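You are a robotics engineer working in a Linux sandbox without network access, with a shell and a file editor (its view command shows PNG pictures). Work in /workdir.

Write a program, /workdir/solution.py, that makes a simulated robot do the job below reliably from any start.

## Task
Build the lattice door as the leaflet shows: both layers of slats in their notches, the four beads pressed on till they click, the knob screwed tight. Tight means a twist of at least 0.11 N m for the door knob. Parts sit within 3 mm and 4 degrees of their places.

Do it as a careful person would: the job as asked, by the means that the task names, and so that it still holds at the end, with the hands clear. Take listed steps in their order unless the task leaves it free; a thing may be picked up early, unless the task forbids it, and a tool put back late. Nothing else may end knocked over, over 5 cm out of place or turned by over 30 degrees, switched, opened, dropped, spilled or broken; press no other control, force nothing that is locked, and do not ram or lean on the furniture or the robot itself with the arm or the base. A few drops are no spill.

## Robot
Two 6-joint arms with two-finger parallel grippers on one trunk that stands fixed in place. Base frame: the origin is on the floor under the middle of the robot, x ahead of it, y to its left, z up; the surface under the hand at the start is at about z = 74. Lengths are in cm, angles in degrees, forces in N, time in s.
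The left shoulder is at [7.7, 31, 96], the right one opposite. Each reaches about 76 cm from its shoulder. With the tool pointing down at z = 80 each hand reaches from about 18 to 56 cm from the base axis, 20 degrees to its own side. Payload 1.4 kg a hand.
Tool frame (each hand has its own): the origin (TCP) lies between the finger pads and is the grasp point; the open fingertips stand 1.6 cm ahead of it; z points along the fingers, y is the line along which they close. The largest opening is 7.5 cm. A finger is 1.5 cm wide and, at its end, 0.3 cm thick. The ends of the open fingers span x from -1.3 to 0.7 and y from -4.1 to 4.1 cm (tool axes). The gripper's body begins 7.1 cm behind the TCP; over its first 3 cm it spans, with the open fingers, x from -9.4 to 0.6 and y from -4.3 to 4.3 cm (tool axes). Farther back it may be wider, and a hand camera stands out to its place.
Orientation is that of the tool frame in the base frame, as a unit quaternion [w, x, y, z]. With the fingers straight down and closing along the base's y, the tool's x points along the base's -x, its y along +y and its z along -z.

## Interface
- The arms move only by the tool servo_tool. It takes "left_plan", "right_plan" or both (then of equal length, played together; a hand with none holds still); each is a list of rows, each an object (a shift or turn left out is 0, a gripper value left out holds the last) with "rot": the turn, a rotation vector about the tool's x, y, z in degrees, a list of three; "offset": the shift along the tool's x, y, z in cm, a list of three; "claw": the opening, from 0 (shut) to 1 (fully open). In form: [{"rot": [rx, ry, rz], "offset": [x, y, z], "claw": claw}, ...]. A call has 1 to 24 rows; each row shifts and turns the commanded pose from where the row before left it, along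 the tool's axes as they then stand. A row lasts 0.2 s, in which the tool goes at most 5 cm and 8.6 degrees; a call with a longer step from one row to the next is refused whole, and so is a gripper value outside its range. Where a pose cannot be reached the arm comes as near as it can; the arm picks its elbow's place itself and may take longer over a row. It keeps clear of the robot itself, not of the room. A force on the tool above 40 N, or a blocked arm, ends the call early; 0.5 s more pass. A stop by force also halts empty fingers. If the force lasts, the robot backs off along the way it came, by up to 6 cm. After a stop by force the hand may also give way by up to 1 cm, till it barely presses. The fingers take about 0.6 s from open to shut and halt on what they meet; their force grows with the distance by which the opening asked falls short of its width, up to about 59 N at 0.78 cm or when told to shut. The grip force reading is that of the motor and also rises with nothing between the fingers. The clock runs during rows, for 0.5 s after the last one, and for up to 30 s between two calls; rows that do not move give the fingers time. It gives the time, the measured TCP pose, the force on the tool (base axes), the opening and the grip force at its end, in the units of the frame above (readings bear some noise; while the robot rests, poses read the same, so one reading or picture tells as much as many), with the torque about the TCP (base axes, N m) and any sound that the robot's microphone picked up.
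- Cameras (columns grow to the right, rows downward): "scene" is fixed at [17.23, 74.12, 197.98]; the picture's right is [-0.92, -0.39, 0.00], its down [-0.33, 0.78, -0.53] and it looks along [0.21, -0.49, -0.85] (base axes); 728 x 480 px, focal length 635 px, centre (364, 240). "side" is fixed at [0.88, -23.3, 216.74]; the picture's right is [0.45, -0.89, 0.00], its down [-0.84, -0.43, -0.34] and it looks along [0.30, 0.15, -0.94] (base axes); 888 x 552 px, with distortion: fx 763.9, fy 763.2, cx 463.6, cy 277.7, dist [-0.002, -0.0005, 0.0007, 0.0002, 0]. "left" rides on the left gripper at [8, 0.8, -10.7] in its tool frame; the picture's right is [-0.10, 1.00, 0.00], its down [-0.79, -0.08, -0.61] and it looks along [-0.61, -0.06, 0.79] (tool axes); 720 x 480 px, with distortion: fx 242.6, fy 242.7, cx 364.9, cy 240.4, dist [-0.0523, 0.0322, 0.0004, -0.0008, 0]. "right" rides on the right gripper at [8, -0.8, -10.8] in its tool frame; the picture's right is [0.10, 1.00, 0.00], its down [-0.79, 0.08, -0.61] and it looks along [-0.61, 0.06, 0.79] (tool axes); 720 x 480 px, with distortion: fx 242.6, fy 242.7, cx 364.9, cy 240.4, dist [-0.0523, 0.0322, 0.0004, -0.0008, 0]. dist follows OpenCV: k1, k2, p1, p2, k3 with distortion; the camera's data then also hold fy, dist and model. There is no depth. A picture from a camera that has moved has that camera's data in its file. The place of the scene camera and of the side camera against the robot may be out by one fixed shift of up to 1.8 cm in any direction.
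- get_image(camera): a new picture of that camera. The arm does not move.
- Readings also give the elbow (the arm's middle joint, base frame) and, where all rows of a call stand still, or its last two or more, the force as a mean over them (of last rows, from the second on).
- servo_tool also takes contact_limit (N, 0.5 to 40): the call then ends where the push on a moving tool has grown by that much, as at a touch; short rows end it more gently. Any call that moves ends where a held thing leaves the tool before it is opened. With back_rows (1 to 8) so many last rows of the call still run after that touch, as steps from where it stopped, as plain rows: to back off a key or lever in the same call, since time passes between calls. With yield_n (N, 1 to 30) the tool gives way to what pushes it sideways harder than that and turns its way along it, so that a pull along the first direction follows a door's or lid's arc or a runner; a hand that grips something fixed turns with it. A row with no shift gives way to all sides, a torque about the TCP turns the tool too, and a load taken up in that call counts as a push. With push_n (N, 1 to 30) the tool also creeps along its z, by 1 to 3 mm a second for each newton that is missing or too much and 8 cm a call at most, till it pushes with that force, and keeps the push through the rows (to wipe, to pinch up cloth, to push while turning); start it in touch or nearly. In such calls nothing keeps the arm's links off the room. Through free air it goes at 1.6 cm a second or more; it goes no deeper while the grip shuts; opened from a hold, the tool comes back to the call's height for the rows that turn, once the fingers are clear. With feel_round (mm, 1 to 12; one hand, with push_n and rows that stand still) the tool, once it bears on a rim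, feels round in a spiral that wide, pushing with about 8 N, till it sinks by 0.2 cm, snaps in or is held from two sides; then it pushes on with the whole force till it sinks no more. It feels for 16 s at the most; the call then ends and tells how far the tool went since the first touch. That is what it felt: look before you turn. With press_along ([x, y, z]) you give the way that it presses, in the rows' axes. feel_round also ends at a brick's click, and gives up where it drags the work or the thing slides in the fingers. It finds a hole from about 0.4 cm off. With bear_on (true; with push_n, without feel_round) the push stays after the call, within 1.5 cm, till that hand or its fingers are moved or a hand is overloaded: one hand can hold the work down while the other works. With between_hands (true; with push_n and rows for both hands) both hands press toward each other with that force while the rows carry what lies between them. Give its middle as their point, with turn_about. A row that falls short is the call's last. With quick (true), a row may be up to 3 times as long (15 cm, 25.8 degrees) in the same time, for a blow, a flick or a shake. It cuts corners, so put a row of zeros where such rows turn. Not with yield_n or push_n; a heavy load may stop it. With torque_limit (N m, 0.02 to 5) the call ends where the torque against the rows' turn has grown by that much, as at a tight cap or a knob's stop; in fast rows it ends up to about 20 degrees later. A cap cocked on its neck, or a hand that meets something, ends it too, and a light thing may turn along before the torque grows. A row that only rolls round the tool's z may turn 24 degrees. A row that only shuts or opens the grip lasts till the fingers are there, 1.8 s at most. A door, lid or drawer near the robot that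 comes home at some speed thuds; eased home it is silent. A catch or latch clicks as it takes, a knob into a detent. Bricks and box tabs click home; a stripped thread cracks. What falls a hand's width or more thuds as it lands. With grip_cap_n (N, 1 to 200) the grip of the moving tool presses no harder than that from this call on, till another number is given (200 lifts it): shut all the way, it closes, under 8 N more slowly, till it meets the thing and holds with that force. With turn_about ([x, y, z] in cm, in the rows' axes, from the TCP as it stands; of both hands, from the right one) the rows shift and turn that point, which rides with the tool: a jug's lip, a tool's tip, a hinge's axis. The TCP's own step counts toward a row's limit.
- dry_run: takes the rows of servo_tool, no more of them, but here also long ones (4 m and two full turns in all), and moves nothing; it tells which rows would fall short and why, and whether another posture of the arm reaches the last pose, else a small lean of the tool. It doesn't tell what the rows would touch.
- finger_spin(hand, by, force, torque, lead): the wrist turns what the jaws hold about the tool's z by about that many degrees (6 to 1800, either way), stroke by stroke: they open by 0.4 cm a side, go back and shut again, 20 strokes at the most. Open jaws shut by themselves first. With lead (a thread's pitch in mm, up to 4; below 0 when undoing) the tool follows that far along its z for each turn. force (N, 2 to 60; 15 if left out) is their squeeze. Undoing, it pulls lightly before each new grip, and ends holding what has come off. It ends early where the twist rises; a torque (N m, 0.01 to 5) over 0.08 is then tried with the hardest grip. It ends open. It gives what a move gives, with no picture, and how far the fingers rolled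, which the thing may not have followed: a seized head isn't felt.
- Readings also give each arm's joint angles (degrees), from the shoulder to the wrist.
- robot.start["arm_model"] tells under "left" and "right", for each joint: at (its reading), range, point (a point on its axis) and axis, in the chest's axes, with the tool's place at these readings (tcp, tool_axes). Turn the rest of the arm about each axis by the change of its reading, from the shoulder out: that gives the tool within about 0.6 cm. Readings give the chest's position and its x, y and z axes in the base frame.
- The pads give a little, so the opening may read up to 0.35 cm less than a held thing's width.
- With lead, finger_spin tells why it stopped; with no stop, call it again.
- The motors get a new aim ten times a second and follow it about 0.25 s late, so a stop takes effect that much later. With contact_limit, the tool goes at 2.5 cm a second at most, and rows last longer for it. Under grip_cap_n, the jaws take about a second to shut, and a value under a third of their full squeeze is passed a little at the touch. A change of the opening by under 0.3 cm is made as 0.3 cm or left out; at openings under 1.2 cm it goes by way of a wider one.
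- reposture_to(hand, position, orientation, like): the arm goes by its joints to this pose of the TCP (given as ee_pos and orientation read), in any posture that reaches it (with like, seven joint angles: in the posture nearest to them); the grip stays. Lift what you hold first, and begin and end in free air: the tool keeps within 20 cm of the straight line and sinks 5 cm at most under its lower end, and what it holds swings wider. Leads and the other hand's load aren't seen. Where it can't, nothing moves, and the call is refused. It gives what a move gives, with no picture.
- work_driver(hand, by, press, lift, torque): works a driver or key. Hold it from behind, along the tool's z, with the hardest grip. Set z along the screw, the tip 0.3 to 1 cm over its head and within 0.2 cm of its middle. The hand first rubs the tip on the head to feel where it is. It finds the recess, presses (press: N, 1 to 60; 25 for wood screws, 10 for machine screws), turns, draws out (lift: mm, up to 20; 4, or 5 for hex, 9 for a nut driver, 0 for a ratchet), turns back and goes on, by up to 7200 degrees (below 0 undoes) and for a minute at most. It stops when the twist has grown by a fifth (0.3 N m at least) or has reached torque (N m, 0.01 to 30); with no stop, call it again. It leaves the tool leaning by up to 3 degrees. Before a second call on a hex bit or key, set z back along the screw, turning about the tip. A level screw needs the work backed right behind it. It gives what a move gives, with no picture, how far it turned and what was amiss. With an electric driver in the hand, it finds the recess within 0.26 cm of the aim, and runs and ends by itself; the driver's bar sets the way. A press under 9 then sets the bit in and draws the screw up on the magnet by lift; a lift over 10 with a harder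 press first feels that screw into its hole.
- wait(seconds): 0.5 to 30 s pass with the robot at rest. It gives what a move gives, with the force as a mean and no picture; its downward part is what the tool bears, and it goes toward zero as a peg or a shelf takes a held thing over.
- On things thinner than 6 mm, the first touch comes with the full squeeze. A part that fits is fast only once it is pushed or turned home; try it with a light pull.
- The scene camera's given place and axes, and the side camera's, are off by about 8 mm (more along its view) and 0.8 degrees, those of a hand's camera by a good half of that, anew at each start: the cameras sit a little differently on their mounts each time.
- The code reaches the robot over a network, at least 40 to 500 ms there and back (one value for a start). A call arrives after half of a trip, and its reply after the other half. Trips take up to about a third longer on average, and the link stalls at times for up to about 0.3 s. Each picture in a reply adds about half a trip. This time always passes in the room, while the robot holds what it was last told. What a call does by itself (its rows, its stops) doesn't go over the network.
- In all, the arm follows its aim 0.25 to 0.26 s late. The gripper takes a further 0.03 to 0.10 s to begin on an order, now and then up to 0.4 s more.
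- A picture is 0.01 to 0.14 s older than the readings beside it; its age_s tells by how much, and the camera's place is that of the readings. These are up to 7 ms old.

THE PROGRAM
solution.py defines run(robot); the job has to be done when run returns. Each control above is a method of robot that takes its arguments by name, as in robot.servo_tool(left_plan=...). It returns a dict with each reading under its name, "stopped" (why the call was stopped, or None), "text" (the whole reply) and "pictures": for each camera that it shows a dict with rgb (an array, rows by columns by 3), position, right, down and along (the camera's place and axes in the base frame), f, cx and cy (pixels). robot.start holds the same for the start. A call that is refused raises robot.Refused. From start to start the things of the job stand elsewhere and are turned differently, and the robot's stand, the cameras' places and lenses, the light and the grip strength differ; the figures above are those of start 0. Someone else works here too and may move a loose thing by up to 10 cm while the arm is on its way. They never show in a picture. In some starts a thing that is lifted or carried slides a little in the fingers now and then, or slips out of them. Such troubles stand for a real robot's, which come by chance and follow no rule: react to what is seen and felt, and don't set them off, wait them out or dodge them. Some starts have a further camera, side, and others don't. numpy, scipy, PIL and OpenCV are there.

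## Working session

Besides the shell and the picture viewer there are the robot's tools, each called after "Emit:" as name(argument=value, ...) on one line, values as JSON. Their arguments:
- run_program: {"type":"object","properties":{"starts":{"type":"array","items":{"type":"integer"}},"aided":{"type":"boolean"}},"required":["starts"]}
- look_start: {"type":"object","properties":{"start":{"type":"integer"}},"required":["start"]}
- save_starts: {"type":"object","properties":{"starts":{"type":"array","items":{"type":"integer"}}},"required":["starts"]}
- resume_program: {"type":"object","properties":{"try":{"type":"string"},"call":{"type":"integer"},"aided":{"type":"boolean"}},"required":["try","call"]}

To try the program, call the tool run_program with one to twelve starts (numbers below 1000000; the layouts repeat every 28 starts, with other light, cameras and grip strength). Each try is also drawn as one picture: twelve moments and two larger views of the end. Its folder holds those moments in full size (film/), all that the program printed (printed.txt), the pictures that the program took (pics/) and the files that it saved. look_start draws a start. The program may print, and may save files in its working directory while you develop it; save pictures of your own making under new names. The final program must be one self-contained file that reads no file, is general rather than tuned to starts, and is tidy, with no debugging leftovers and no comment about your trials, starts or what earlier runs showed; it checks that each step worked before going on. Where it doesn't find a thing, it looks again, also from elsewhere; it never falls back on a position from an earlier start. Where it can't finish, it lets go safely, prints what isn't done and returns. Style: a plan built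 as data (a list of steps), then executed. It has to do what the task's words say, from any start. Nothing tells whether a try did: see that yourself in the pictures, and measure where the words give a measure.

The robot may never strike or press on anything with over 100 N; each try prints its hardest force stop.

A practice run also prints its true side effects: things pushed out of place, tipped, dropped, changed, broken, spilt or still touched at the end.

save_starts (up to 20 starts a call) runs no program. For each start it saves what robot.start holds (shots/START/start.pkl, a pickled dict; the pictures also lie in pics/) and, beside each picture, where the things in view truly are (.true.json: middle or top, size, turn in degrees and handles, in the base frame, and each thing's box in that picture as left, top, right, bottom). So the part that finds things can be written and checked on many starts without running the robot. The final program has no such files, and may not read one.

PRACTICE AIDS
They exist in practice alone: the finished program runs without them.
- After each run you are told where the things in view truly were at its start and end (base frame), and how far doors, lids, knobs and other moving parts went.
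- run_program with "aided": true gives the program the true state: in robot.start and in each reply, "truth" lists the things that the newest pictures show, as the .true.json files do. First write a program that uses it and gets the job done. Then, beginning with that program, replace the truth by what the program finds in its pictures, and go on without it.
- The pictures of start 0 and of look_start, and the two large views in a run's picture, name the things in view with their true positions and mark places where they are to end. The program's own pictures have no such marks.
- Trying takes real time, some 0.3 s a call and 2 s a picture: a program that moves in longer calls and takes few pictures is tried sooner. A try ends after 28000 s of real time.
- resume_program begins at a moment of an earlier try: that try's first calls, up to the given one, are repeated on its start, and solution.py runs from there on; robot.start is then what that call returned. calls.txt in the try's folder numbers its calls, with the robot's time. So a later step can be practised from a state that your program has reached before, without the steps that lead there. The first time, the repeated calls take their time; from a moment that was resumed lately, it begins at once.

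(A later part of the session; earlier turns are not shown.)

```bash
cd /workdir; cat src/p0*.py src/p1*.py src/p2*.py
```

```text
"""Builds the lattice door: two layers of slats, four beads and the knob.

The hand cameras do the measuring. The door frame serves as the target that
calibrates both arms, and every part is fitted by its edges on the table, in the
fingers and in its place. Lengths are in cm, angles in degrees, poses 4 x 4.
"""
import re
from collections import namedtuple
from functools import cached_property, partial

import cv2
import numpy as np
from numpy.linalg import inv, norm
from scipy.optimize import least_squares, linear_sum_assignment, minimize
from scipy.spatial.transform import Rotation

TABLE = 74.0


class Trouble(Exception):
    """A step did not work out."""


# ---------------------------------------------------------------- poses

def pose(shift=(0, 0, 0), turn=(0, 0, 0)):
    """The pose with this shift and rotation vector; both may be stacks."""
    shift, turn = np.broadcast_arrays(np.array(shift, float), np.array(turn, float))
    result = np.zeros(shift.shape[:-1] + (4, 4))
    turns = Rotation.from_rotvec(np.radians(turn.reshape(-1, 3)))
    result[..., :3, :3] = turns.as_matrix().reshape(shift.shape + (3,))
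    result[..., :3, 3] = shift
    result[..., 3, 3] = 1
    return result


def vec(x, y, z):
    return np.stack(np.broadcast_arrays(x, y, z), -1).astype(float)


def flat(x, y, z, yaw):
    return pose(vec(x, y, z), vec(0, 0, yaw))


def raised(poses, height):
    return pose((0, 0, height)) @ poses


def nudge(six):
    return pose(six[..., :3], six[..., 3:])


def twist(m):
    """Shift and rotation vector of a pose, the inverse of nudge."""
    turn = Rotation.from_matrix(m[..., :3, :3]).as_rotvec()
    return np.concatenate([m[..., :3, 3], np.degrees(turn)], -1)


def apply(m, points):
    shift = m[:3, 3] if m.ndim == 2 else m[..., None, :3, 3]
    return np.asarray(points, float) @ np.swapaxes(m[..., :3, :3], -1, -2) + shift


def yaw_of(m):
    return np.degrees(np.arctan2(m[..., 1, 0], m[..., 0, 0]))


def wrap(angle, period=360):
    return (angle + period / 2) % period - period / 2


def unit(v):
    return v / norm(v, axis=-1, keepdims=True)


def grid(*axes):
    """Every combination of the axes' values, one flat array an axis."""
    return [a.ravel() for a in np.meshgrid(*axes, indexing="ij")]


DOWN = pose(turn=(0, 180, 0))


def hand_pose(x, y, z, yaw, lean=0, bank=0):
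    """Fingers down; at yaw 0, lean points them toward +x and bank toward +y."""
    return flat(x, y, z, yaw) @ pose(turn=vec(bank, 0, 0)) @ pose(turn=vec(0, 180 - np.array(lean), 0))


# ---------------------------------------------------------------- kinematics

UPPER_ARM, FOREARM, WRIST, ELBOW_BEND = 26.40, 25.23, 7.4, 13.78
WRIST_TO_TCP = np.array([4.42, 0, 16.63])
JOINT_LOW = np.array([-148, -88, 2, -88, 2, -118])
JOINT_HIGH = np.array([173, 118, 175, 88, 178, 118])


def shoulder(side):
    """The first joint's place; side is 1 for the left arm and -1 for the right."""
    return np.array([6.0, 30.0 * side, 96.0])


def forward(side, q):
    links = [((0, 0, 0), (0, 0, -side), 0), ((2, 0, 0), (0, 1, 0), 0),
             ((0, 0, UPPER_ARM), (0, 1, 0), -ELBOW_BEND), ((0, 0, FOREARM), (0, 1, 0), ELBOW_BEND),
             ((0, 0, WRIST), (-side, 0, 0), -90), ((0, 0, 0), (0, 0, -side), 0)]
    m = pose(shoulder(side))
    for i, (offset, axis, zero) in enumerate(links):
        m = m @ pose(offset, (q[..., i, None] + zero) * np.array(axis))
    return m @ pose(WRIST_TO_TCP)


def inverse(side, m):
    """The joint angles for tool poses, and how far the arm could still stretch."""
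    along = m[..., :3, 2]
    wrist = m[..., :3, 3] - m[..., :3, :3] @ WRIST_TO_TCP - shoulder(side)
    azimuth = np.arctan2(wrist[..., 1], wrist[..., 0])
    out, across = vec(np.cos(azimuth), np.sin(azimuth), 0), vec(-np.sin(azimuth), np.cos(azimuth), 0)
    swing = np.arcsin(np.clip((along * across).sum(-1), -1, 1))
    pitch = np.arctan2((along * out).sum(-1), along[..., 2]) % (2 * np.pi)
    r = norm(wrist[..., :2], axis=-1) - 2 - WRIST * np.sin(pitch)
    h = wrist[..., 2] - WRIST * np.cos(pitch)
    span = np.hypot(r, h)
    bend = np.arccos(np.clip((span ** 2 - UPPER_ARM ** 2 - FOREARM ** 2) / (2 * UPPER_ARM * FOREARM), -1, 1))
    lift = np.arctan2(r, h) - np.arctan2(FOREARM * np.sin(bend), UPPER_ARM + FOREARM * np.cos(bend))
    hinge = unit(np.cross(along, across))
    roll = np.arctan2((m[..., :3, 1] * hinge).sum(-1), (m[..., :3, 1] * np.cross(hinge, along)).sum(-1))
    q = np.stack([-side * azimuth, lift, bend, pitch - lift - bend, side * swing, -side * roll], -1)
    return np.degrees(q) + [0, 0, ELBOW_BEND, -ELBOW_BEND, 90, 0], UPPER_ARM + FOREARM - span


# ---------------------------------------------------------------- arms

MAX_OPENING = 7.5
TIP = 1.6
# A finger's outline in tool axes: z, thickness, and x of its back edge.
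FINGER = np.array([(1.2, 0.37, -0.92), (0.2, 0.53, -1.81), (-0.2, 0.59, -2.06), (-0.8, 0.70, -2.43),
                   (-1.2, 0.81, -2.68), (-3.2, 1.64, -3.93), (-5.2, 2.5, -5.2)])
FINGER_FRONT = 0.55
MOUNT = {"left": pose((7.98, 0.78, -10.72), (-28.46, -31.35, 91.77)),
         "right": pose((7.98, -0.78, -10.80), (-30.55, -27.72, 81.09))}
# The calibration: six joint zeros, the camera's mount, two wrist sags, the shoulder's two tilts and its shift.
USUAL_ERRORS = np.array([0.1, 0.9, 0.15, 0.2] + [0.0] * 8 + [0.7, 0.5, 0.0, -1.0, 0.17, 0.0, 0.09])
ERROR_SPREAD = np.array([0.5, 0.3, 0.3] + [2.2] * 3 + [0.4] * 6 + [0.2] * 2 + [0.25] * 2 + [0.15] * 3)
# The joints at which the fingertips are where they are read, whatever the joints' zeros.
HOME = inverse(1, hand_pose(38, 30, 90, 0))[0]
# N cm for each degree by which a joint trails its aim.
STIFFNESS = np.array([135] * 3 + [16.5] * 3)


class Arm:
    """One arm. Its goals and its tool are true poses; its aim is what the motors are told."""

    def __init__(self, robot, name, sounds):
        self.robot, self.name, self.sounds = robot, name, sounds
        self.side = 1 if name == "left" else -1
        self.errors = USUAL_ERRORS
        self.held = None
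        self.read(robot.start)
        self.aim, self.aim_doubt = self.reading, 0.0

    def read(self, reply):
        self.reply = reply
        w, x, y, z = reply[self.name + "_orientation"]
        self.reading = pose(reply[self.name + "_ee_pos"], np.degrees(Rotation.from_quat([x, y, z, w]).as_rotvec()))
        self.q = inverse(self.side, self.reading)[0]
        self.width = reply[self.name + "_width"]
        self.sounds += re.findall("snap|click|pop", " ".join(re.findall("heard.*", reply["text"])))

    def joint_errors(self, q, errors):
        result = np.zeros(q.shape) + errors[:6]
        result[..., 3] += errors[12] * np.sin(np.radians(q[..., 1:4].sum(-1)))
        result[..., 4] += errors[13] * np.cos(np.radians(q[..., 4]))
        return result

    def footing(self, errors):
        usual, actual = forward(self.side, HOME + [USUAL_ERRORS[:6], errors[:6]])[:, :3, 3]
        return pose(shoulder(self.side) + errors[16:] + usual - actual, (*errors[14:16], 0)) @ pose(-shoulder(self.side))

    def tool_at(self, q, errors=None):
        errors = self.errors if errors is None else errors
        return self.footing(errors) @ forward(self.side, q + self.joint_errors(q, errors))

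    def joints_for(self, goals):
        """The joints' readings at these true poses, and how far the arm could still stretch."""
        q, slack = inverse(self.side, inv(self.footing(self.errors)) @ goals)
        return q - self.joint_errors(q - self.joint_errors(q, self.errors), self.errors), slack

    def mount(self, errors=None):
        return nudge((self.errors if errors is None else errors)[6:12]) @ MOUNT[self.name]

    @property
    def tool(self):
        return self.tool_at(self.q)

    @property
    def goal(self):
        return self.tool_at(inverse(self.side, self.aim)[0])

    def bearing(self, goal, points, forces):
        """The goal to aim at so that the soft arm, held up at this one, pushes with these forces at these points."""
        q, step = self.joints_for(goal)[0], 0.01
        moves = apply(self.tool_at(q + step * np.eye(6)) @ inv(self.tool_at(q)), points) - points
        return self.tool_at(q + (moves * forces).sum((1, 2)) / np.radians(step) / STIFFNESS)

    def steps(self, goals, speed):
        """Rows that lead through the goals, each with the aim that it ends at."""
        aim, steps = self.aim, []
        for goal in goals:
            end = forward(self.side, self.joints_for(goal)[0])
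            change = twist(inv(aim) @ end)
            count = int(max(norm(change[:3]) / speed, norm(change[3:]) / min(8, 2 + 2 * speed))) + 1
            shift = (end[:3, 3] - aim[:3, 3]) / count
            for _ in range(count):
                offset = aim[:3, :3].T @ shift
                aim = aim @ pose(offset, change[3:] / count)
                steps.append(({"offset": offset.tolist(), "rot": (change[3:] / count).tolist()}, aim))
        return steps

    def follow(self, goals, speed=3.5, rest=1, opening=None, **options):
        """Moves through the goals at speed cm a row. Returns why it stopped early, or None."""
        steps = self.steps(goals, speed)
        steps += [({"offset": [0, 0, 0]}, steps[-1][1] if steps else self.aim)] * rest
        claw = {} if opening is None else {"claw": float(np.clip(opening / MAX_OPENING, 0, 1))}
        for first in range(0, len(steps), 24):
            part = steps[first:first + 24]
            reply = self.robot.servo_tool(**{self.name + "_plan": [dict(row, **claw) for row, _ in part]}, **options)
            self.read(reply)
            self.aim = part[-1][1]
            trace(self.name, "t %.0f" % reply["time_s"], "at", self.tool[:3, 3], "lag", self.reading[:3, 3] - self.aim[:3, 3], twist(inv(self.aim) @ self.reading)[3:], "w", self.width, remark(reply))
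            if reply["stopped"] or "fell short" in reply["text"]:
                self.lose_aim()
                return reply["stopped"] or "the arm fell short"
        return None

    def move(self, goals, **options):
        reason = self.follow(goals, **options)
        if reason:
            raise Trouble(reason)

    def grip(self, opening):
        self.follow([], opening=opening)

    def lose_aim(self):
        """Notes that the robot itself has changed the aim."""
        self.aim, self.aim_doubt = self.reading, 1.0

    def recover_aim(self):
        """In free air, draws a doubtful aim toward the reading, less each time."""
        lag = twist(inv(self.aim) @ self.reading)
        if norm(lag[:3]) > 1:
            self.aim_doubt = 1.0
        self.aim = self.aim @ nudge(self.aim_doubt * lag)
        self.aim_doubt = max(0.6 * self.aim_doubt, min(self.aim_doubt, 0.15))


# ---------------------------------------------------------------- pictures

Fit = namedtuple("Fit", "pose score points matched")


def finger_edges(opening):
    z = np.arange(1.2, -3.3, -0.2)
    thick, back = (np.interp(-z, -FINGER[:, 0], FINGER[:, i]) for i in (1, 2))
    lines = [line * [1, side, 1] for side in (1, -1)
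             for line in (vec(FINGER_FRONT, opening / 2 + thick, z), vec(back, opening / 2, z),
                          vec(np.linspace(-0.4, 0.25, 5), opening / 2, TIP))]
    return np.vstack(lines), unit(np.vstack([np.gradient(line, axis=0) for line in lines]))


def corners(size, bottom=0.0):
    """The corners of a box that stands on its origin."""
    length, width, height = size
    return vec(*grid([-length / 2, length / 2], [-width / 2, width / 2], [bottom, height]))


class View:
    """A picture of a hand camera, with the arm's joints at that moment."""

    def __init__(self, arm):
        picture = arm.robot.get_image(camera=arm.name)["pictures"][arm.name]
        self.arm, self.q, self.opening = arm, arm.q, arm.width
        self.rgb = picture["rgb"]
        self.focal = np.array([picture["f"], picture.get("fy", picture["f"])])
        self.centre = np.array([picture["cx"], picture["cy"]])
        self.dist = picture.get("dist", np.zeros(5))
        keep(self)

    @property
    def tool(self):
        return self.arm.tool_at(self.q)

    @property
    def camera(self):
        return self.tool @ self.arm.mount()

    def project(self, points):
        """Pixels of points given in the camera's axes."""
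        x, y = (points[..., i] / np.maximum(points[..., 2], 0.5) for i in (0, 1))
        k1, k2, p1, p2, k3 = self.dist
        r = x * x + y * y
        gain = 1 + r * (k1 + r * (k2 + r * k3))
        ideal = np.stack([x * gain + 2 * p1 * x * y + p2 * (r + 2 * x * x),
                          y * gain + 2 * p2 * x * y + p1 * (r + 2 * y * y)], -1)
        return ideal * self.focal + self.centre

    def mask(self, solids, margin=4):
        """The pixels that these convex solids cover, each given by points in the base frame."""
        covered = np.zeros(self.rgb.shape[:2], np.uint8)
        to_camera, share = inv(self.camera), np.linspace(0, 1, 25)[:, None, None, None]
        for solid in solids:
            points = apply(to_camera, solid)
            points = (share * points[:, None] + (1 - share) * points[None]).reshape(-1, 3)
            points = points[points[:, 2] > 0.4 * norm(points, axis=1)]
            if len(points):
                cv2.fillConvexPoly(covered, cv2.convexHull(self.project(points).round().astype(np.int32)), 1)
        return cv2.dilate(covered, np.ones((2 * margin + 1,) * 2)) > 0

    def body_mask(self, margin=4):
        body = vec(*grid([-9.4, 1.2], [-4.6, 4.6], [-6.6, -14]))
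        knuckles = vec(*grid([-6, 0.9], np.array([-1, 1]) * (self.opening / 2 + 2.7), [-5.2, -7.5]))
        return self.mask([apply(self.tool, solid) for solid in (body, knuckles)], margin)

    def gripper_mask(self, margin=4):
        outline = np.vstack([(TIP, 0.35, -0.6), FINGER])
        finger = np.array([(x, self.opening / 2 + y, z) for z, thick, back in outline
                           for x in (back, FINGER_FRONT) for y in (0, thick)])
        halves = [part * [1, side, 1] for side in (1, -1) for part in (finger[:20], finger[16:])]
        return self.mask([apply(self.tool, solid) for solid in halves], margin) | self.body_mask(margin)

    def in_sight(self, points, hidden):
        """Pixels of points in the camera's axes, and which of them the picture shows."""
        pixels = self.project(points)
        height, width = hidden.shape
        seen = (points[..., 2] > 1) & (pixels > 3).all(-1) & (pixels < (width - 4, height - 4)).all(-1)
        column, row = pixels[seen].astype(int).T
        seen[seen] = ~hidden[row, column]
        return pixels, seen

    def shows(self, points):
        return self.in_sight(apply(inv(self.camera), points), self.gripper_mask())[1].all()

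    def sample(self, image, pixels):
        pixels = pixels.astype(np.float32)
        return cv2.remap(image, pixels[..., 0], pixels[..., 1], cv2.INTER_LINEAR, borderMode=cv2.BORDER_REPLICATE)

    def nearest_edges(self, tone, pixels, along, radius):
        """For each pixel, the offset and the contrast of the likeliest edge across its line."""
        across = along[:, ::-1] * [-1, 1]
        offsets = np.arange(-radius - 1, radius + 1.01, 0.5)
        line = pixels[:, None] + across[:, None] * offsets[:, None]
        profile = sum(self.sample(tone, line + step * along[:, None]) for step in (-1, 0, 1)) / 3
        slope, offsets = profile[:, :-2] - profile[:, 2:], offsets[2:-2]
        slope = norm(slope, axis=2) if tone.ndim == 3 else np.maximum(slope, 0)
        before, middle, after = slope[:, :-2], slope[:, 1:-1], slope[:, 2:]
        merit = middle * (middle >= before) * (middle >= after) * np.exp(-0.5 * (offsets / radius) ** 2)
        best = np.arange(len(pixels)), merit.argmax(1)
        bend = np.minimum(before[best] - 2 * middle[best] + after[best], -1e-6)
        offset = offsets[best[1]] + np.clip(0.25 * (before[best] - after[best]) / bend, -0.5, 0.5)
        return across, offset, middle[best] * (merit[best] > 4)

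    def fit(self, edges, guess, spread, radii, hidden, by_colour=False, pivot=(0, 0, 0)):
        """The pose near the guess at which a model's edges lie on the picture's.

        edges(eye) gives points and directions in the model's axes; spread is the trust in
        the guess along these axes and about them at the pivot, radii the search widths in pixels.
        With by_colour only edges count that have wood on their left and the table on their right.
        """
        tone = 80 * np.clip(self.colours[..., 0], 0.05, 0.55) if by_colour else self.tone
        start, back, change = inv(self.camera) @ guess @ pose(pivot), inv(pose(pivot)), np.zeros(6)
        prior = 1 / np.array(spread, float) ** 2
        for radius in radii:
            model = start @ nudge(change) @ back
            points, directions = edges(inv(model)[:3, 3])
            pixels, seen = self.in_sight(apply(model, points), hidden)
            points, directions, pixels = points[seen], directions[seen], pixels[seen]
            if len(points) < 12:
                return Fit(guess, 0.0, points, np.zeros(len(points), bool))
            along = unit(self.project(apply(model, points + 0.01 * directions)) - pixels)
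            across, offset, contrast = self.nearest_edges(tone, pixels, along, radius)
            trust = np.minimum(contrast / 12, 1) ** 2 * min(1, 60 / len(points)) / 0.3 ** 2
            for _ in range(5):
                trials = start @ nudge(change + np.vstack([np.zeros(6), 0.001 * np.eye(6)])) @ back
                misses = ((self.project(apply(trials, points)) - pixels) * across).sum(-1) - offset
                miss, slopes = misses[0], (misses[1:] - misses[0]) / 0.001
                weighted = slopes * trust / (1 + (miss / (radius / 5 + 0.1)) ** 2)
                change -= np.linalg.solve(weighted @ slopes.T + np.diag(prior), weighted @ miss + prior * change)
        matched = (contrast > 0) & (abs(miss) < 0.8)
        return Fit(self.camera @ start @ nudge(change) @ back, matched.mean(), points, matched)

    @cached_property
    def tone(self):
        return cv2.GaussianBlur((255 * (np.arange(256, dtype=np.float32) / 255) ** 1.3)[self.rgb], (0, 0), 0.6)

    @cached_property
    def colours(self):
        """Redness, brightness and paleness of each pixel against the table's, all as logarithms."""
        red, green, blue = cv2.split(np.log(cv2.GaussianBlur(self.rgb.astype(np.float32), (0, 0), 0.8) + 4))
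        colours = np.dstack([red - green, red, green - blue - 4 * (red - green)])
        plane = vec(*grid(np.arange(22, 76, 0.7), np.arange(-55, 55, 0.7), TABLE))
        pixels, seen = self.in_sight(apply(inv(self.camera), plane), self.gripper_mask(12))
        column, row = pixels[seen].astype(int).T
        found = colours[row, column]
        greenest = found[:, 0] < np.percentile(found[:, 0], 15) + 0.12
        return colours - np.median(found[greenest], axis=0)
```

```bash
cd /workdir; cat src/p3*.py src/p4*.py
```

```text
# ---------------------------------------------------------------- the door and its parts
# The door's axes: the origin on the table under the window's middle, x toward the hinges.

Kind = namedtuple("Kind", "name size")
LONG_SLAT, MEDIUM_SLAT, SHORT_SLAT = SLATS = [
    Kind(name + " slat", (length, 1.8, 0.9)) for name, length in (("long", 28.6), ("medium", 20.6), ("short", 12.6))]
LONG_BEAD, SHORT_BEAD = BEADS = [Kind("long bead", (22.4, 2.4, 1.0)), Kind("short bead", (17.5, 2.4, 1.0))]
KNOB, LYING_KNOB = KNOBS = [Kind("knob", (2.45, 2.45, 3.3)), Kind("lying knob", (3.3, 2.45, 2.45))]
# The knob's foot, neck and head as heights and radii, and its axes within those of the lying knob.
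KNOB_PROFILE = [[(0, 1.03), (1.06, 1.03)], [(1.06, 0.67), (1.41, 0.67)], [(1.41, 0.67), (1.95, 1.21), (2.81, 1.21), (3.3, 0.57)]]
LYING = pose((0.8, 0, 1.225), (0, 84, 0)) @ pose((0, 0, -2.45))

FRAME_SIZE, WINDOW, FRAME_TOP, PIN_TOP = 28.0, 18.0, 2.6, 3.5
NOTCH_PLAY, SLAT_PITCH, BEAD_OFFSET, PIN_OFFSET, HOLE_RADIUS = 0.07, 4.0, 10.0, 7.1, 0.35
STUD = np.array([-12.8, 0, PIN_TOP])
FRAME_BOX = corners((FRAME_SIZE, FRAME_SIZE, FRAME_TOP))


class Place:
    """Where a part belongs in the door (x along it, y away from the door's middle, the origin
    on its underside), and how far from its middle the fingers may hold it there."""

    def __init__(self, name, kind, where, leeway):
        self.name, self.kind, self.pose, self.leeway = name, kind, where, leeway


def slat_layer(name, yaw, floor):
    return [Place(f"{name} {SLATS[abs(row)].name}", SLATS[abs(row)],
                  flat(0, 0, floor, yaw + 180 * (row < 0)) @ pose((0, SLAT_PITCH * abs(row), 0)),
                  SLATS[abs(row)].size[0] / 2 - 5.5) for row in (0, 1, -1, 2, -2)]


def bead_pair(kind, yaw):
    return [Place(kind.name, kind, flat(0, 0, FRAME_TOP, yaw + turn) @ pose((0, BEAD_OFFSET, 0)), 5.0) for turn in (0, 180)]


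LOWER_SLATS, UPPER_SLATS = slat_layer("lower", 45, 0.8), slat_layer("upper", 135, 1.7)
LONG_BEADS, SHORT_BEADS = bead_pair(LONG_BEAD, 0), bead_pair(SHORT_BEAD, 90)
KNOB_PLACE = Place("knob", KNOB, flat(*STUD[:2], FRAME_TOP, 0), 1.0)
PLACES = LOWER_SLATS + UPPER_SLATS + LONG_BEADS + SHORT_BEADS + [KNOB_PLACE]


def rim(length, width, step=0.3):
    """Points round a rectangle, with the rim's direction and its outward normal at each."""
    points, directions = [], []
    ends = vec(np.array([1, 1, -1, -1, 1]) * length / 2, np.array([-1, 1, 1, -1, -1]) * width / 2, 0)
    for a, b in zip(ends, ends[1:]):
        count = int(np.clip(norm(b - a) / step, 10, 60))
        points.append(a + (b - a) * ((np.arange(count) + 0.7) / (count + 0.4))[:, None])
        directions.append(np.tile(unit(b - a), (count, 1)))
    directions = np.vstack(directions)
    return np.vstack(points), directions, np.cross(directions, (0, 0, 1))


def circle(radius, count):
    angles = np.arange(count) * 2 * np.pi / count
    return radius * vec(np.cos(angles), np.sin(angles), 0)


def bar_outline(kind, eye):
    """The outline of a slat or bead as seen from the eye."""
    points, directions, normals = rim(*kind.size[:2], 0.2)
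    return points + vec(0, 0, kind.size[2] * (((eye - points) * normals).sum(1) <= 0)), directions


def bar_top(kind, eye):
    """The rim of a bar's top and of its holes."""
    points, directions, _ = rim(*kind.size[:2], 0.2)
    for x in (PIN_OFFSET, -PIN_OFFSET) if kind in BEADS else ():
        points = np.vstack([points, circle(HOLE_RADIUS, 14) + (x, 0, 0)])
        directions = np.vstack([directions, np.cross(circle(1, 14), (0, 0, 1))])
    return points + (0, 0, kind.size[2]), directions


def bar_edges(kind, eye):
    """A bar's outline, with its holes and the top of the end that faces the eye."""
    points, directions = bar_top(kind, eye)
    at_end = abs(points[:, 0]) > kind.size[0] / 2 - 0.01
    inner = (abs(points[:, 1]) < kind.size[1] / 2 - 0.01) & (~at_end | (eye[0] / points[:, 0] > 1))
    return [np.vstack([outer, own[inner]]) for outer, own in zip(bar_outline(kind, eye), (points, directions))]


def notch_for(place):
    return place.pose, place.kind.size[0] + 2 * NOTCH_PLAY, place.kind.size[1] + 2 * NOTCH_PLAY, place.pose[2, 3]


class Door:
    """The frame with the parts that are in it so far, as a relief of blocks: pose, length, width and height."""

    def __init__(self):
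        self.pose, self.filled = None, []
        self.blocks = ([(np.eye(4), FRAME_SIZE, FRAME_SIZE, FRAME_TOP)] + [notch_for(place) for place in UPPER_SLATS + LOWER_SLATS]
                       + [(np.eye(4), WINDOW, WINDOW, 0)])
        self.steps = [self.steps_round(block) for block in self.blocks]

    @property
    def solid(self):
        return apply(self.pose, FRAME_BOX)

    def axis_toward(self, direction):
        """The direction along the frame's rails that is nearest to this one."""
        axes = (self.pose @ flat(0, 0, 0, [0, 90, 180, 270]))[:, :3, 0]
        return axes[(axes @ direction).argmax()]

    def add(self, place):
        self.filled.append(place)
        self.blocks.append((place.pose, *place.kind.size[:2], place.pose[2, 3] + place.kind.size[2]))
        self.steps = [self.steps_round(block) for block in self.blocks]

    def steps_round(self, block):
        """The relief's steps along a block's rim: feet, directions with the higher side on their
        left, heights, whether they rise from the table and whether they lie within the frame."""
        where, length, width, _ = block
        line, along, out = rim(length, width, 0.25)
        line, along, out = apply(where, line) * [1, 1, 0], along @ where[:3, :3].T, out @ where[:3, :3].T
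        sides = np.array([-0.12, -0.01, 0.01, 0.12])[:, None, None, None]
        levels = self.height(line + sides * out + np.array([-0.13, 0, 0.13])[:, None, None] * along)
        far_in, inside, outside, far_out = levels[:, 1]
        chosen = (np.ptp(levels, axis=1) == 0).all(0) & ((inside - outside) * (far_in - far_out) > 0.01)
        along *= np.sign(inside - outside)[:, None]
        high, low = np.maximum(inside, outside), np.minimum(inside, outside)
        return [a[chosen] for a in (line, along, high, low == 0, np.full(len(line), length != FRAME_SIZE))]

    def height(self, points):
        heights = np.zeros(points.shape[:-1])
        for block, length, width, top in self.blocks:
            local = abs((points[..., :2] - block[:2, 3]) @ block[:2, :2])
            heights[(local[..., 0] < length / 2) & (local[..., 1] < width / 2)] = top
        return heights

    def open_to(self, eye, points):
        """Which of these points the door does not hide from the eye."""
        rays = eye - points
        share = np.linspace(0.02, 1, 16)[:, None] * (PIN_TOP + 0.2 - points[:, 2]) / rays[:, 2]
        way = points + share[..., None] * rays
        return (self.height(way) <= way[..., 2]).all(0)

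    def edges(self, eye, outline_only=False):
        feet, directions, tops, on_table, inner = map(np.concatenate, zip(*self.steps))
        facing = ((eye - feet) * np.cross(directions, (0, 0, 1))).sum(1) > 0
        on_table &= ~(inner & bool(self.filled))
        at_foot = on_table & facing
        at_top = on_table & ~facing if outline_only else inner | ~facing
        points = np.vstack([feet[at_foot], (feet + vec(0, 0, tops))[at_top]])
        directions = np.vstack([directions[at_foot], directions[at_top]])
        seen = self.open_to(eye, points)
        return points[seen], directions[seen]

    def fit(self, view, guess, covered=()):
        """The door's pose in a picture, sought ever wider round the guess till it fits."""
        hidden = view.gripper_mask() | view.mask(covered)
        outline, fits = partial(self.edges, outline_only=True), []
        for doubt in range(3):
            start = guess
            if doubt > 1:
                start = view.fit(outline, start, [1.5] * 3 + [3] * 3, (36, 24, 16, 10), hidden, by_colour=True).pose
            if doubt > 0:
                start = view.fit(outline, start, [0.5] * 3 + [1] * 3, (14, 9, 6), hidden).pose
            fits.append(view.fit(self.edges, start, [0.3] * 3 + [0.5] * 3, (6, 4, 3, 2), hidden))
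            if fits[-1].score > 0.74 and is_door(fits[-1]):
                break
        return max(fits, key=lambda fit: fit.matched.sum())

    def search(self, view):
        """The best fit of the door anywhere in a picture, whichever way round it lies."""
        cell = 0.5
        xs, ys = np.arange(10, 90, cell), np.arange(-50, 50, cell)
        plane = vec(xs[:, None], ys[None], TABLE + FRAME_TOP / 2)
        pixels, seen = view.in_sight(apply(inv(view.camera), plane), view.gripper_mask(10))
        wood = view.sample(np.clip(view.colours[..., 0] / 0.2 - 1, -1, 1), pixels) * seen
        offsets = np.arange(-44, 45) * cell
        best = []
        for yaw in range(0, 90, 6):
            distance = abs(apply(flat(0, 0, 0, -yaw), vec(offsets[:, None], offsets[None], 0))).max(-1)
            zones = [distance < WINDOW / 2 - 0.5, distance < FRAME_SIZE / 2 + 0.5, distance < FRAME_SIZE / 2 + 2.5]
            pattern = np.select(zones, [0.18 * min(len(self.filled), 10) - 1.5, 1, -1])
            match = cv2.filter2D(wood, -1, pattern, borderType=cv2.BORDER_CONSTANT)
            row, column = np.unravel_index(match.argmax(), match.shape)
            best.append((match.max(), xs[row], ys[column], yaw))
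        _, x, y, yaw = max(best)
        return self.fit(view, flat(x, y, TABLE, yaw))

    def stud_sign(self, view, guess):
        """How much less red than the wood round it the spot is where the steel stud should be."""
        spots = np.vstack([STUD - vec(0, 0, np.linspace(0.1, 0.7, 4)), circle(1, 12) * (1, 1.6, 0) + (STUD[0], 0, FRAME_TOP)])
        pixels, seen = view.in_sight(apply(inv(view.camera) @ guess, spots), view.gripper_mask())
        redness = view.sample(view.colours[..., 0], pixels[None])[0]
        return (np.median(redness[4:]) - redness[:4].mean()) * seen.all()


def is_door(fit):
    return fit.score > 0.55 and fit.matched.sum() > 130


def locate_fingers(view):
    """Where the middle between the open fingers lies in the camera's axes, or None."""
    fit = view.fit(lambda eye: finger_edges(view.opening), view.tool, [0.5] * 6, (16, 10, 6, 3, 2), np.zeros(view.rgb.shape[:2], bool))
    return (inv(view.camera) @ fit.pose)[:3, 3] if fit.score > 0.75 else None


def calibrate(arms, sightings, fingers, door_pose):
    """Fits the arms' errors to the door as their cameras saw it. Returns its pose and the misfits in cm.

    sightings holds (arm, joints, the door in the camera's axes), fingers (arm, the TCP in these axes).
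    """
    count = len(ERROR_SPREAD)

    def misfits(x):
        door = inv(flat(x[-3], x[-2], TABLE, x[-1]))
        views, rest = [], []
        for index, arm in enumerate(arms):
            errors = x[index * count:(index + 1) * count]
            own = [(q, seen) for other, q, seen in sightings if other is arm]
            if own:
                q, seen = map(np.array, zip(*own))
                views.append(twist(door @ arm.tool_at(q, errors) @ arm.mount(errors) @ seen))
            tips = [tip for other, tip in fingers if other is arm]
            if tips:
                rest.append(apply(arm.mount(errors), np.median(tips, axis=0)) / 0.04)
            rest.append((errors - USUAL_ERRORS) / ERROR_SPREAD)
        return np.vstack(views), np.concatenate(rest)

    def residuals(x):
        views, rest = misfits(x)
        return np.concatenate([(views / ([0.09] * 3 + [0.17] * 3)).ravel(), rest])

    start = np.concatenate([arm.errors for arm in arms] + [door_pose[:2, 3], [yaw_of(door_pose)]])
    x = least_squares(residuals, start, loss="soft_l1", f_scale=2, max_nfev=30).x
    for index, arm in enumerate(arms):
        arm.errors = x[index * count:(index + 1) * count]
    return flat(x[-3], x[-2], TABLE, x[-1]), norm(misfits(x)[0][:, :3], axis=1)


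# ---------------------------------------------------------------- the table and what lies on it

CELL = 0.25
MAP_X, MAP_Y = np.arange(8, 100, CELL), np.arange(-84, 84, CELL)
MAP_POINTS = vec(MAP_X[:, None], MAP_Y[None], TABLE + 0.45)
# Wood is redder than WOOD; the slats are paler than PALE, the frame and the beads darker.
WOOD, PALE = 0.27, -1.6


def mosaic(views, covered):
    """The colours of the table's plane from above, and where it was seen."""
    total, weight = np.zeros(MAP_POINTS.shape), np.zeros(MAP_POINTS.shape[:2])
    for view in views:
        eye = view.camera[:3, 3]
        pixels, seen = view.in_sight(apply(inv(view.camera), MAP_POINTS), view.gripper_mask(6) | view.mask(covered, 2))
        sharpness = seen * ((eye[2] - TABLE) / norm(MAP_POINTS - eye, axis=-1) ** 3) ** 2
        sharpness *= np.where(MAP_Y * view.arm.side > -10, 1, 0.1)
        total += sharpness[..., None] * view.sample(view.colours, pixels)
        weight += sharpness
    seen = weight > 2e-10
    return total / np.maximum(weight, 1e-12)[..., None] * seen[..., None], seen


def cells(points):
    """The map's rows and columns under these points."""
    return (np.clip(((points[..., 0] - MAP_X[0]) / CELL).round().astype(int), 0, len(MAP_X) - 1),
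            np.clip(((points[..., 1] - MAP_Y[0]) / CELL).round().astype(int), 0, len(MAP_Y) - 1))


def footprint(points, margin=0.0):
    """The cells under a convex solid, widened by the margin."""
    covered = np.zeros(MAP_POINTS.shape[:2], np.uint8)
    cv2.fillConvexPoly(covered, cv2.convexHull(np.stack(cells(points)[::-1], -1).astype(np.int32)), 1)
    return distance_to(covered > 0) <= margin


def distance_to(region):
    return cv2.distanceTransform((~region).astype(np.uint8), cv2.DIST_L2, 5) * CELL


def blobs(region):
    count, labels = cv2.connectedComponents(region.astype(np.uint8), connectivity=4)
    areas = np.bincount(labels.ravel()) * CELL ** 2
    return [labels == i for i in range(1, count) if areas[i] > 2]


def best_bar(evidence, kinds, centre, reach):
    """The bar that covers most of the evidence (1 for, -1 against) near the centre, with its gain."""
    offsets = np.arange(-reach, reach, CELL)
    patch = vec(offsets[:, None], offsets[None], 0)
    best = (-np.inf,)
    for yaw in np.arange(0, 180, 1.5):
        turned = flat(*centre, TABLE, yaw)
        picture = evidence[cells(apply(turned, patch))]
        for kind in kinds:
            box = tuple(int(round(side / CELL)) for side in kind.size[1::-1])
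            gains = cv2.boxFilter(picture, -1, box, normalize=False, borderType=cv2.BORDER_CONSTANT) * CELL ** 2
            row, column = np.unravel_index(gains.argmax(), gains.shape)
            if gains[row, column] > best[0]:
                half_cell = [CELL / 2 * (side % 2 == 0) for side in box[::-1]]
                middle = offsets[row] - half_cell[0], offsets[column] - half_cell[1], 0
                best = gains[row, column], Part(kind, turned @ pose(middle))
    return best


class Part:
    """A loose part: x along it, the origin on its underside."""

    def __init__(self, kind, where):
        self.kind, self.pose = kind, where

    @property
    def solid(self):
        return apply(self.pose, corners(self.kind.size))


def level(m):
    """The pose flat on the table that is nearest to this one."""
    return flat(m[0, 3], m[1, 3], TABLE, yaw_of(m))


def locate_bar(view, kind, guess):
    """The slat or bead that lies on the table near the guess, or None."""
    hidden, spread = view.gripper_mask(), (1, 1, 0.01, 0.02, 0.02, 3)
    fit = view.fit(partial(bar_outline, kind), guess, spread, (16, 10, 6, 4), hidden, by_colour=True)
    fit = view.fit(partial(bar_edges, kind), fit.pose, spread, (3, 2), hidden)
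    trace("bar fit", fit.score, len(fit.points), twist(inv(guess) @ fit.pose))
    return Part(kind, level(fit.pose)) if fit.score > 0.6 else None


def locate_knob(view, guess):
    """The knob, standing or lying, whose silhouette covers the brass near the guess best, or None."""
    zoom, to_camera = 2, inv(view.camera)
    corner = view.project(apply(to_camera, raised(guess, 1.3)[:3, 3])) - 50
    window = corner + np.dstack(np.meshgrid(*[np.arange(0, 100, 1 / zoom)] * 2))
    brass = view.sample(np.clip(view.colours[..., 0] / 0.15 - 1, -1, 1) * ~view.gripper_mask(2), window)
    pieces = [np.vstack([circle(radius, 24) + (0, 0, z) for z, radius in piece]) for piece in KNOB_PROFILE]

    def silhouette(kind, x):
        where = to_camera @ guess @ flat(*x[:2], 0, 30 * x[2]) @ (LYING if kind == LYING_KNOB else np.eye(4))
        covered = np.zeros(brass.shape, np.uint8)
        for piece in pieces:
            outline = (view.project(apply(where, piece)) - corner) * zoom * 16
            cv2.fillConvexPoly(covered, cv2.convexHull(outline.astype(np.int32)), 1, shift=4)
        return covered

    fits = []
    for kind, turn in [(KNOB, 0)] + [(LYING_KNOB, turn) for turn in range(0, 12, 2)]:
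        simplex = np.vstack([np.zeros(3), 0.6 * np.eye(3)]) + (0, 0, turn)
        result = minimize(lambda x: -(silhouette(kind, x) * brass).sum(), simplex[0], method="Nelder-Mead",
                          options={"initial_simplex": simplex, "xatol": 0.01, "fatol": 2})
        fits.append((result.fun, kind, result.x * (1, 1, kind == LYING_KNOB)))
    _, kind, x = min(fits, key=lambda fit: fit[0])
    inside = silhouette(kind, x) > 0
    around = (cv2.dilate(inside.astype(np.uint8), np.ones((15, 15))) > 0) & ~inside
    contrast = brass[inside].sum() / (inside.sum() + 1) - brass[around].sum() / (around.sum() + 1)
    trace("knob fit", kind.name, x * (1, 1, 30), "contrast", float(contrast), [int(-f[0]) for f in fits])
    return Part(kind, guess @ flat(*x[:2], 0, 30 * x[2])) if contrast > 1 else None


def locate(view, kind, guess):
    return locate_knob(view, guess) if kind in KNOBS else locate_bar(view, kind, guess)


def relief(door, parts):
    """How high the door and the loose parts stand over each cell."""
    heights = door.height(apply(inv(door.pose), MAP_POINTS))
    for part in parts:
        heights[footprint(part.solid)] = part.kind.size[2]
    return heights


def resting(kind, spots, heights):
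    """The poses in which a bar comes to rest when it falls on the relief at these spots."""
    along = np.linspace(-0.5, 0.5, 16) * kind.size[0]
    under = cv2.dilate(heights, np.ones((5, 5)))[cells(apply(spots, vec(along, 0, 0)))]
    slopes = (under[:, None, 8:] - under[:, :8, None]) / (along[8:] - along[:8, None])
    middles = (under[:, :8, None] - slopes * along[:8, None]).reshape(len(spots), -1)
    slope = slopes.reshape(len(spots), -1)[range(len(spots)), middles.argmax(1)]
    return spots @ pose(vec(0, 0, middles.max(1)), vec(0, -np.degrees(np.arctan(slope)), 0))


def locate_fallen(views, fallen, door, parts):
    """A bar that fell near this pose, found by wood of its colour where none is known to be, or None."""
    kind, heights = fallen.kind, relief(door, parts)
    alike = SLATS if kind in SLATS else BEADS
    known = [part.solid for part in parts if part.kind in alike]
    known += [apply(door.pose @ place.pose, corners(place.kind.size)) for place in door.filled if place.kind in alike]
    if kind in BEADS:
        rail = corners((FRAME_SIZE, (FRAME_SIZE - WINDOW) / 2, FRAME_TOP)) + (0, (FRAME_SIZE + WINDOW) / 4, 0)
        known += list(apply(door.pose @ flat(0, 0, 0, [0, 90, 180, 270]), rail))
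    evidence = []
    for view in views:
        its_colour = (view.colours[..., 0] > WOOD) & ((view.colours[..., 2] > PALE) == (kind in SLATS))
        evidence.append(np.where(its_colour, np.where(view.mask(known, 1), 0.1, 1), -1).astype(np.float32))
    top = vec(*grid(np.linspace(-0.48, 0.48, 16), [-0.35, 0, 0.35], [1])) * kind.size
    best = level(fallen.pose)
    for shifts, turns in ((np.arange(-10, 10.1, 0.6), np.arange(-90, 90, 3)), (np.arange(-0.9, 1, 0.15), np.arange(-4, 4.1, 0.7))):
        x, y, yaw = grid(shifts, shifts, turns)
        poses, scores = resting(kind, level(best) @ flat(x, y, 0, yaw), heights), 0
        for view, image in zip(views, evidence):
            pixels, seen = view.in_sight(apply(inv(view.camera) @ poses, top), view.gripper_mask())
            column, row = (pixels * seen[..., None]).round().astype(int).transpose(2, 0, 1)
            scores = scores + (image[row, column] * seen).mean(1) / len(views)
        best = poses[scores.argmax()]
    trace("fallen", kind.name, scores.max(), twist(best))
    return Part(kind, best) if scores.max() > 0.2 else None


def opened(region, width):
    """The region without all that is narrower than the width."""
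    kernel = np.ones((int(width / CELL) | 1,) * 2)
    return cv2.morphologyEx(region.astype(np.uint8), cv2.MORPH_OPEN, kernel) > 0


def find_parts(colours, seen, top):
    """The slats, the beads and the knob that a mosaic shows on the table's top."""
    def surrounded(solid):
        beside = footprint(solid, 1.5) & ~footprint(solid, 0.7) & seen
        return (abs(redness[beside]) < 0.2).sum() / (beside.sum() + 1)

    redness, parts, knobs = colours[..., 0], [], []
    for blob in blobs((redness > WOOD) & top):
        points = MAP_POINTS[blob]
        centre, reach = points[:, :2].mean(0), norm(np.ptp(points, axis=0)) / 2 + 3
        if reach < 6.5 and surrounded(points) > 0.6:
            knobs.append((np.maximum(redness[blob] - WOOD, 0).sum(), Part(LYING_KNOB, flat(*centre, TABLE, 0))))
        rest = distance_to(blob) < 0.6
        while 6.5 < reach < 30 and rest.sum() * CELL ** 2 > 14:
            evidence = np.where(rest, np.clip(redness / WOOD - 1, -1, 1), -1.0 * seen).astype(np.float32)
            _, part = best_bar(evidence, SLATS + BEADS, centre, reach)
            dark = np.median(colours[footprint(part.solid), 2]) < PALE
            gain, part = best_bar(evidence, BEADS if dark else SLATS, centre, reach)
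            if gain < (0.72 if dark else 0.55) * np.prod(part.kind.size[:2]) or surrounded(part.solid) < 0.3:
                break
            trace("found", part.kind.name, part.pose[:2, 3], yaw_of(part.pose), "gain", gain / np.prod(part.kind.size[:2]), "red", float(np.percentile(redness[footprint(part.solid)], 75)), "free", surrounded(part.solid))
            parts.append(part)
            rest &= ~footprint(part.solid, 0.5)
    trace("knobs", [(round(float(a), 1), k.pose[:2, 3]) for a, k in knobs])
    return parts + [knob for size, knob in sorted(knobs, key=lambda pair: -pair[0])[:1] if size > 3]


class Table:
    """What a survey shows: the top, the loose parts on it and the tall things to keep off."""

    def __init__(self, views, door):
        colours, seen = mosaic(views, [door.solid])
        bare = seen & (abs(colours[..., 0]) < 0.13) & (colours[..., 1] < 0.45)
        wide = [blob for blob in blobs(opened(bare, 4)) if blob.sum() * CELL ** 2 > 200]
        self.top = footprint(MAP_POINTS[np.any(wide, axis=0)])
        self.to_edge = distance_to(~self.top)
        self.parts = [part for part in find_parts(colours, seen, self.to_edge > 0.5)
                      if self.to_edge[cells(part.pose[:3, 3])] > 1.6]
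        for part in self.parts:
            if part.kind in KNOBS:
                nearest = sorted(views, key=lambda view: norm(view.camera[:3, 3] - part.pose[:3, 3]))
                found = next(filter(None, (locate_knob(view, part.pose) for view in nearest if view.shows(part.solid))), part)
                part.kind, part.pose = found.kind, found.pose
        known = [bare, ~self.top, footprint(door.solid, 3)] + [footprint(part.solid, 1.5) for part in self.parts]
        self.to_tall = distance_to(opened(~np.any(known, axis=0), 4))
```

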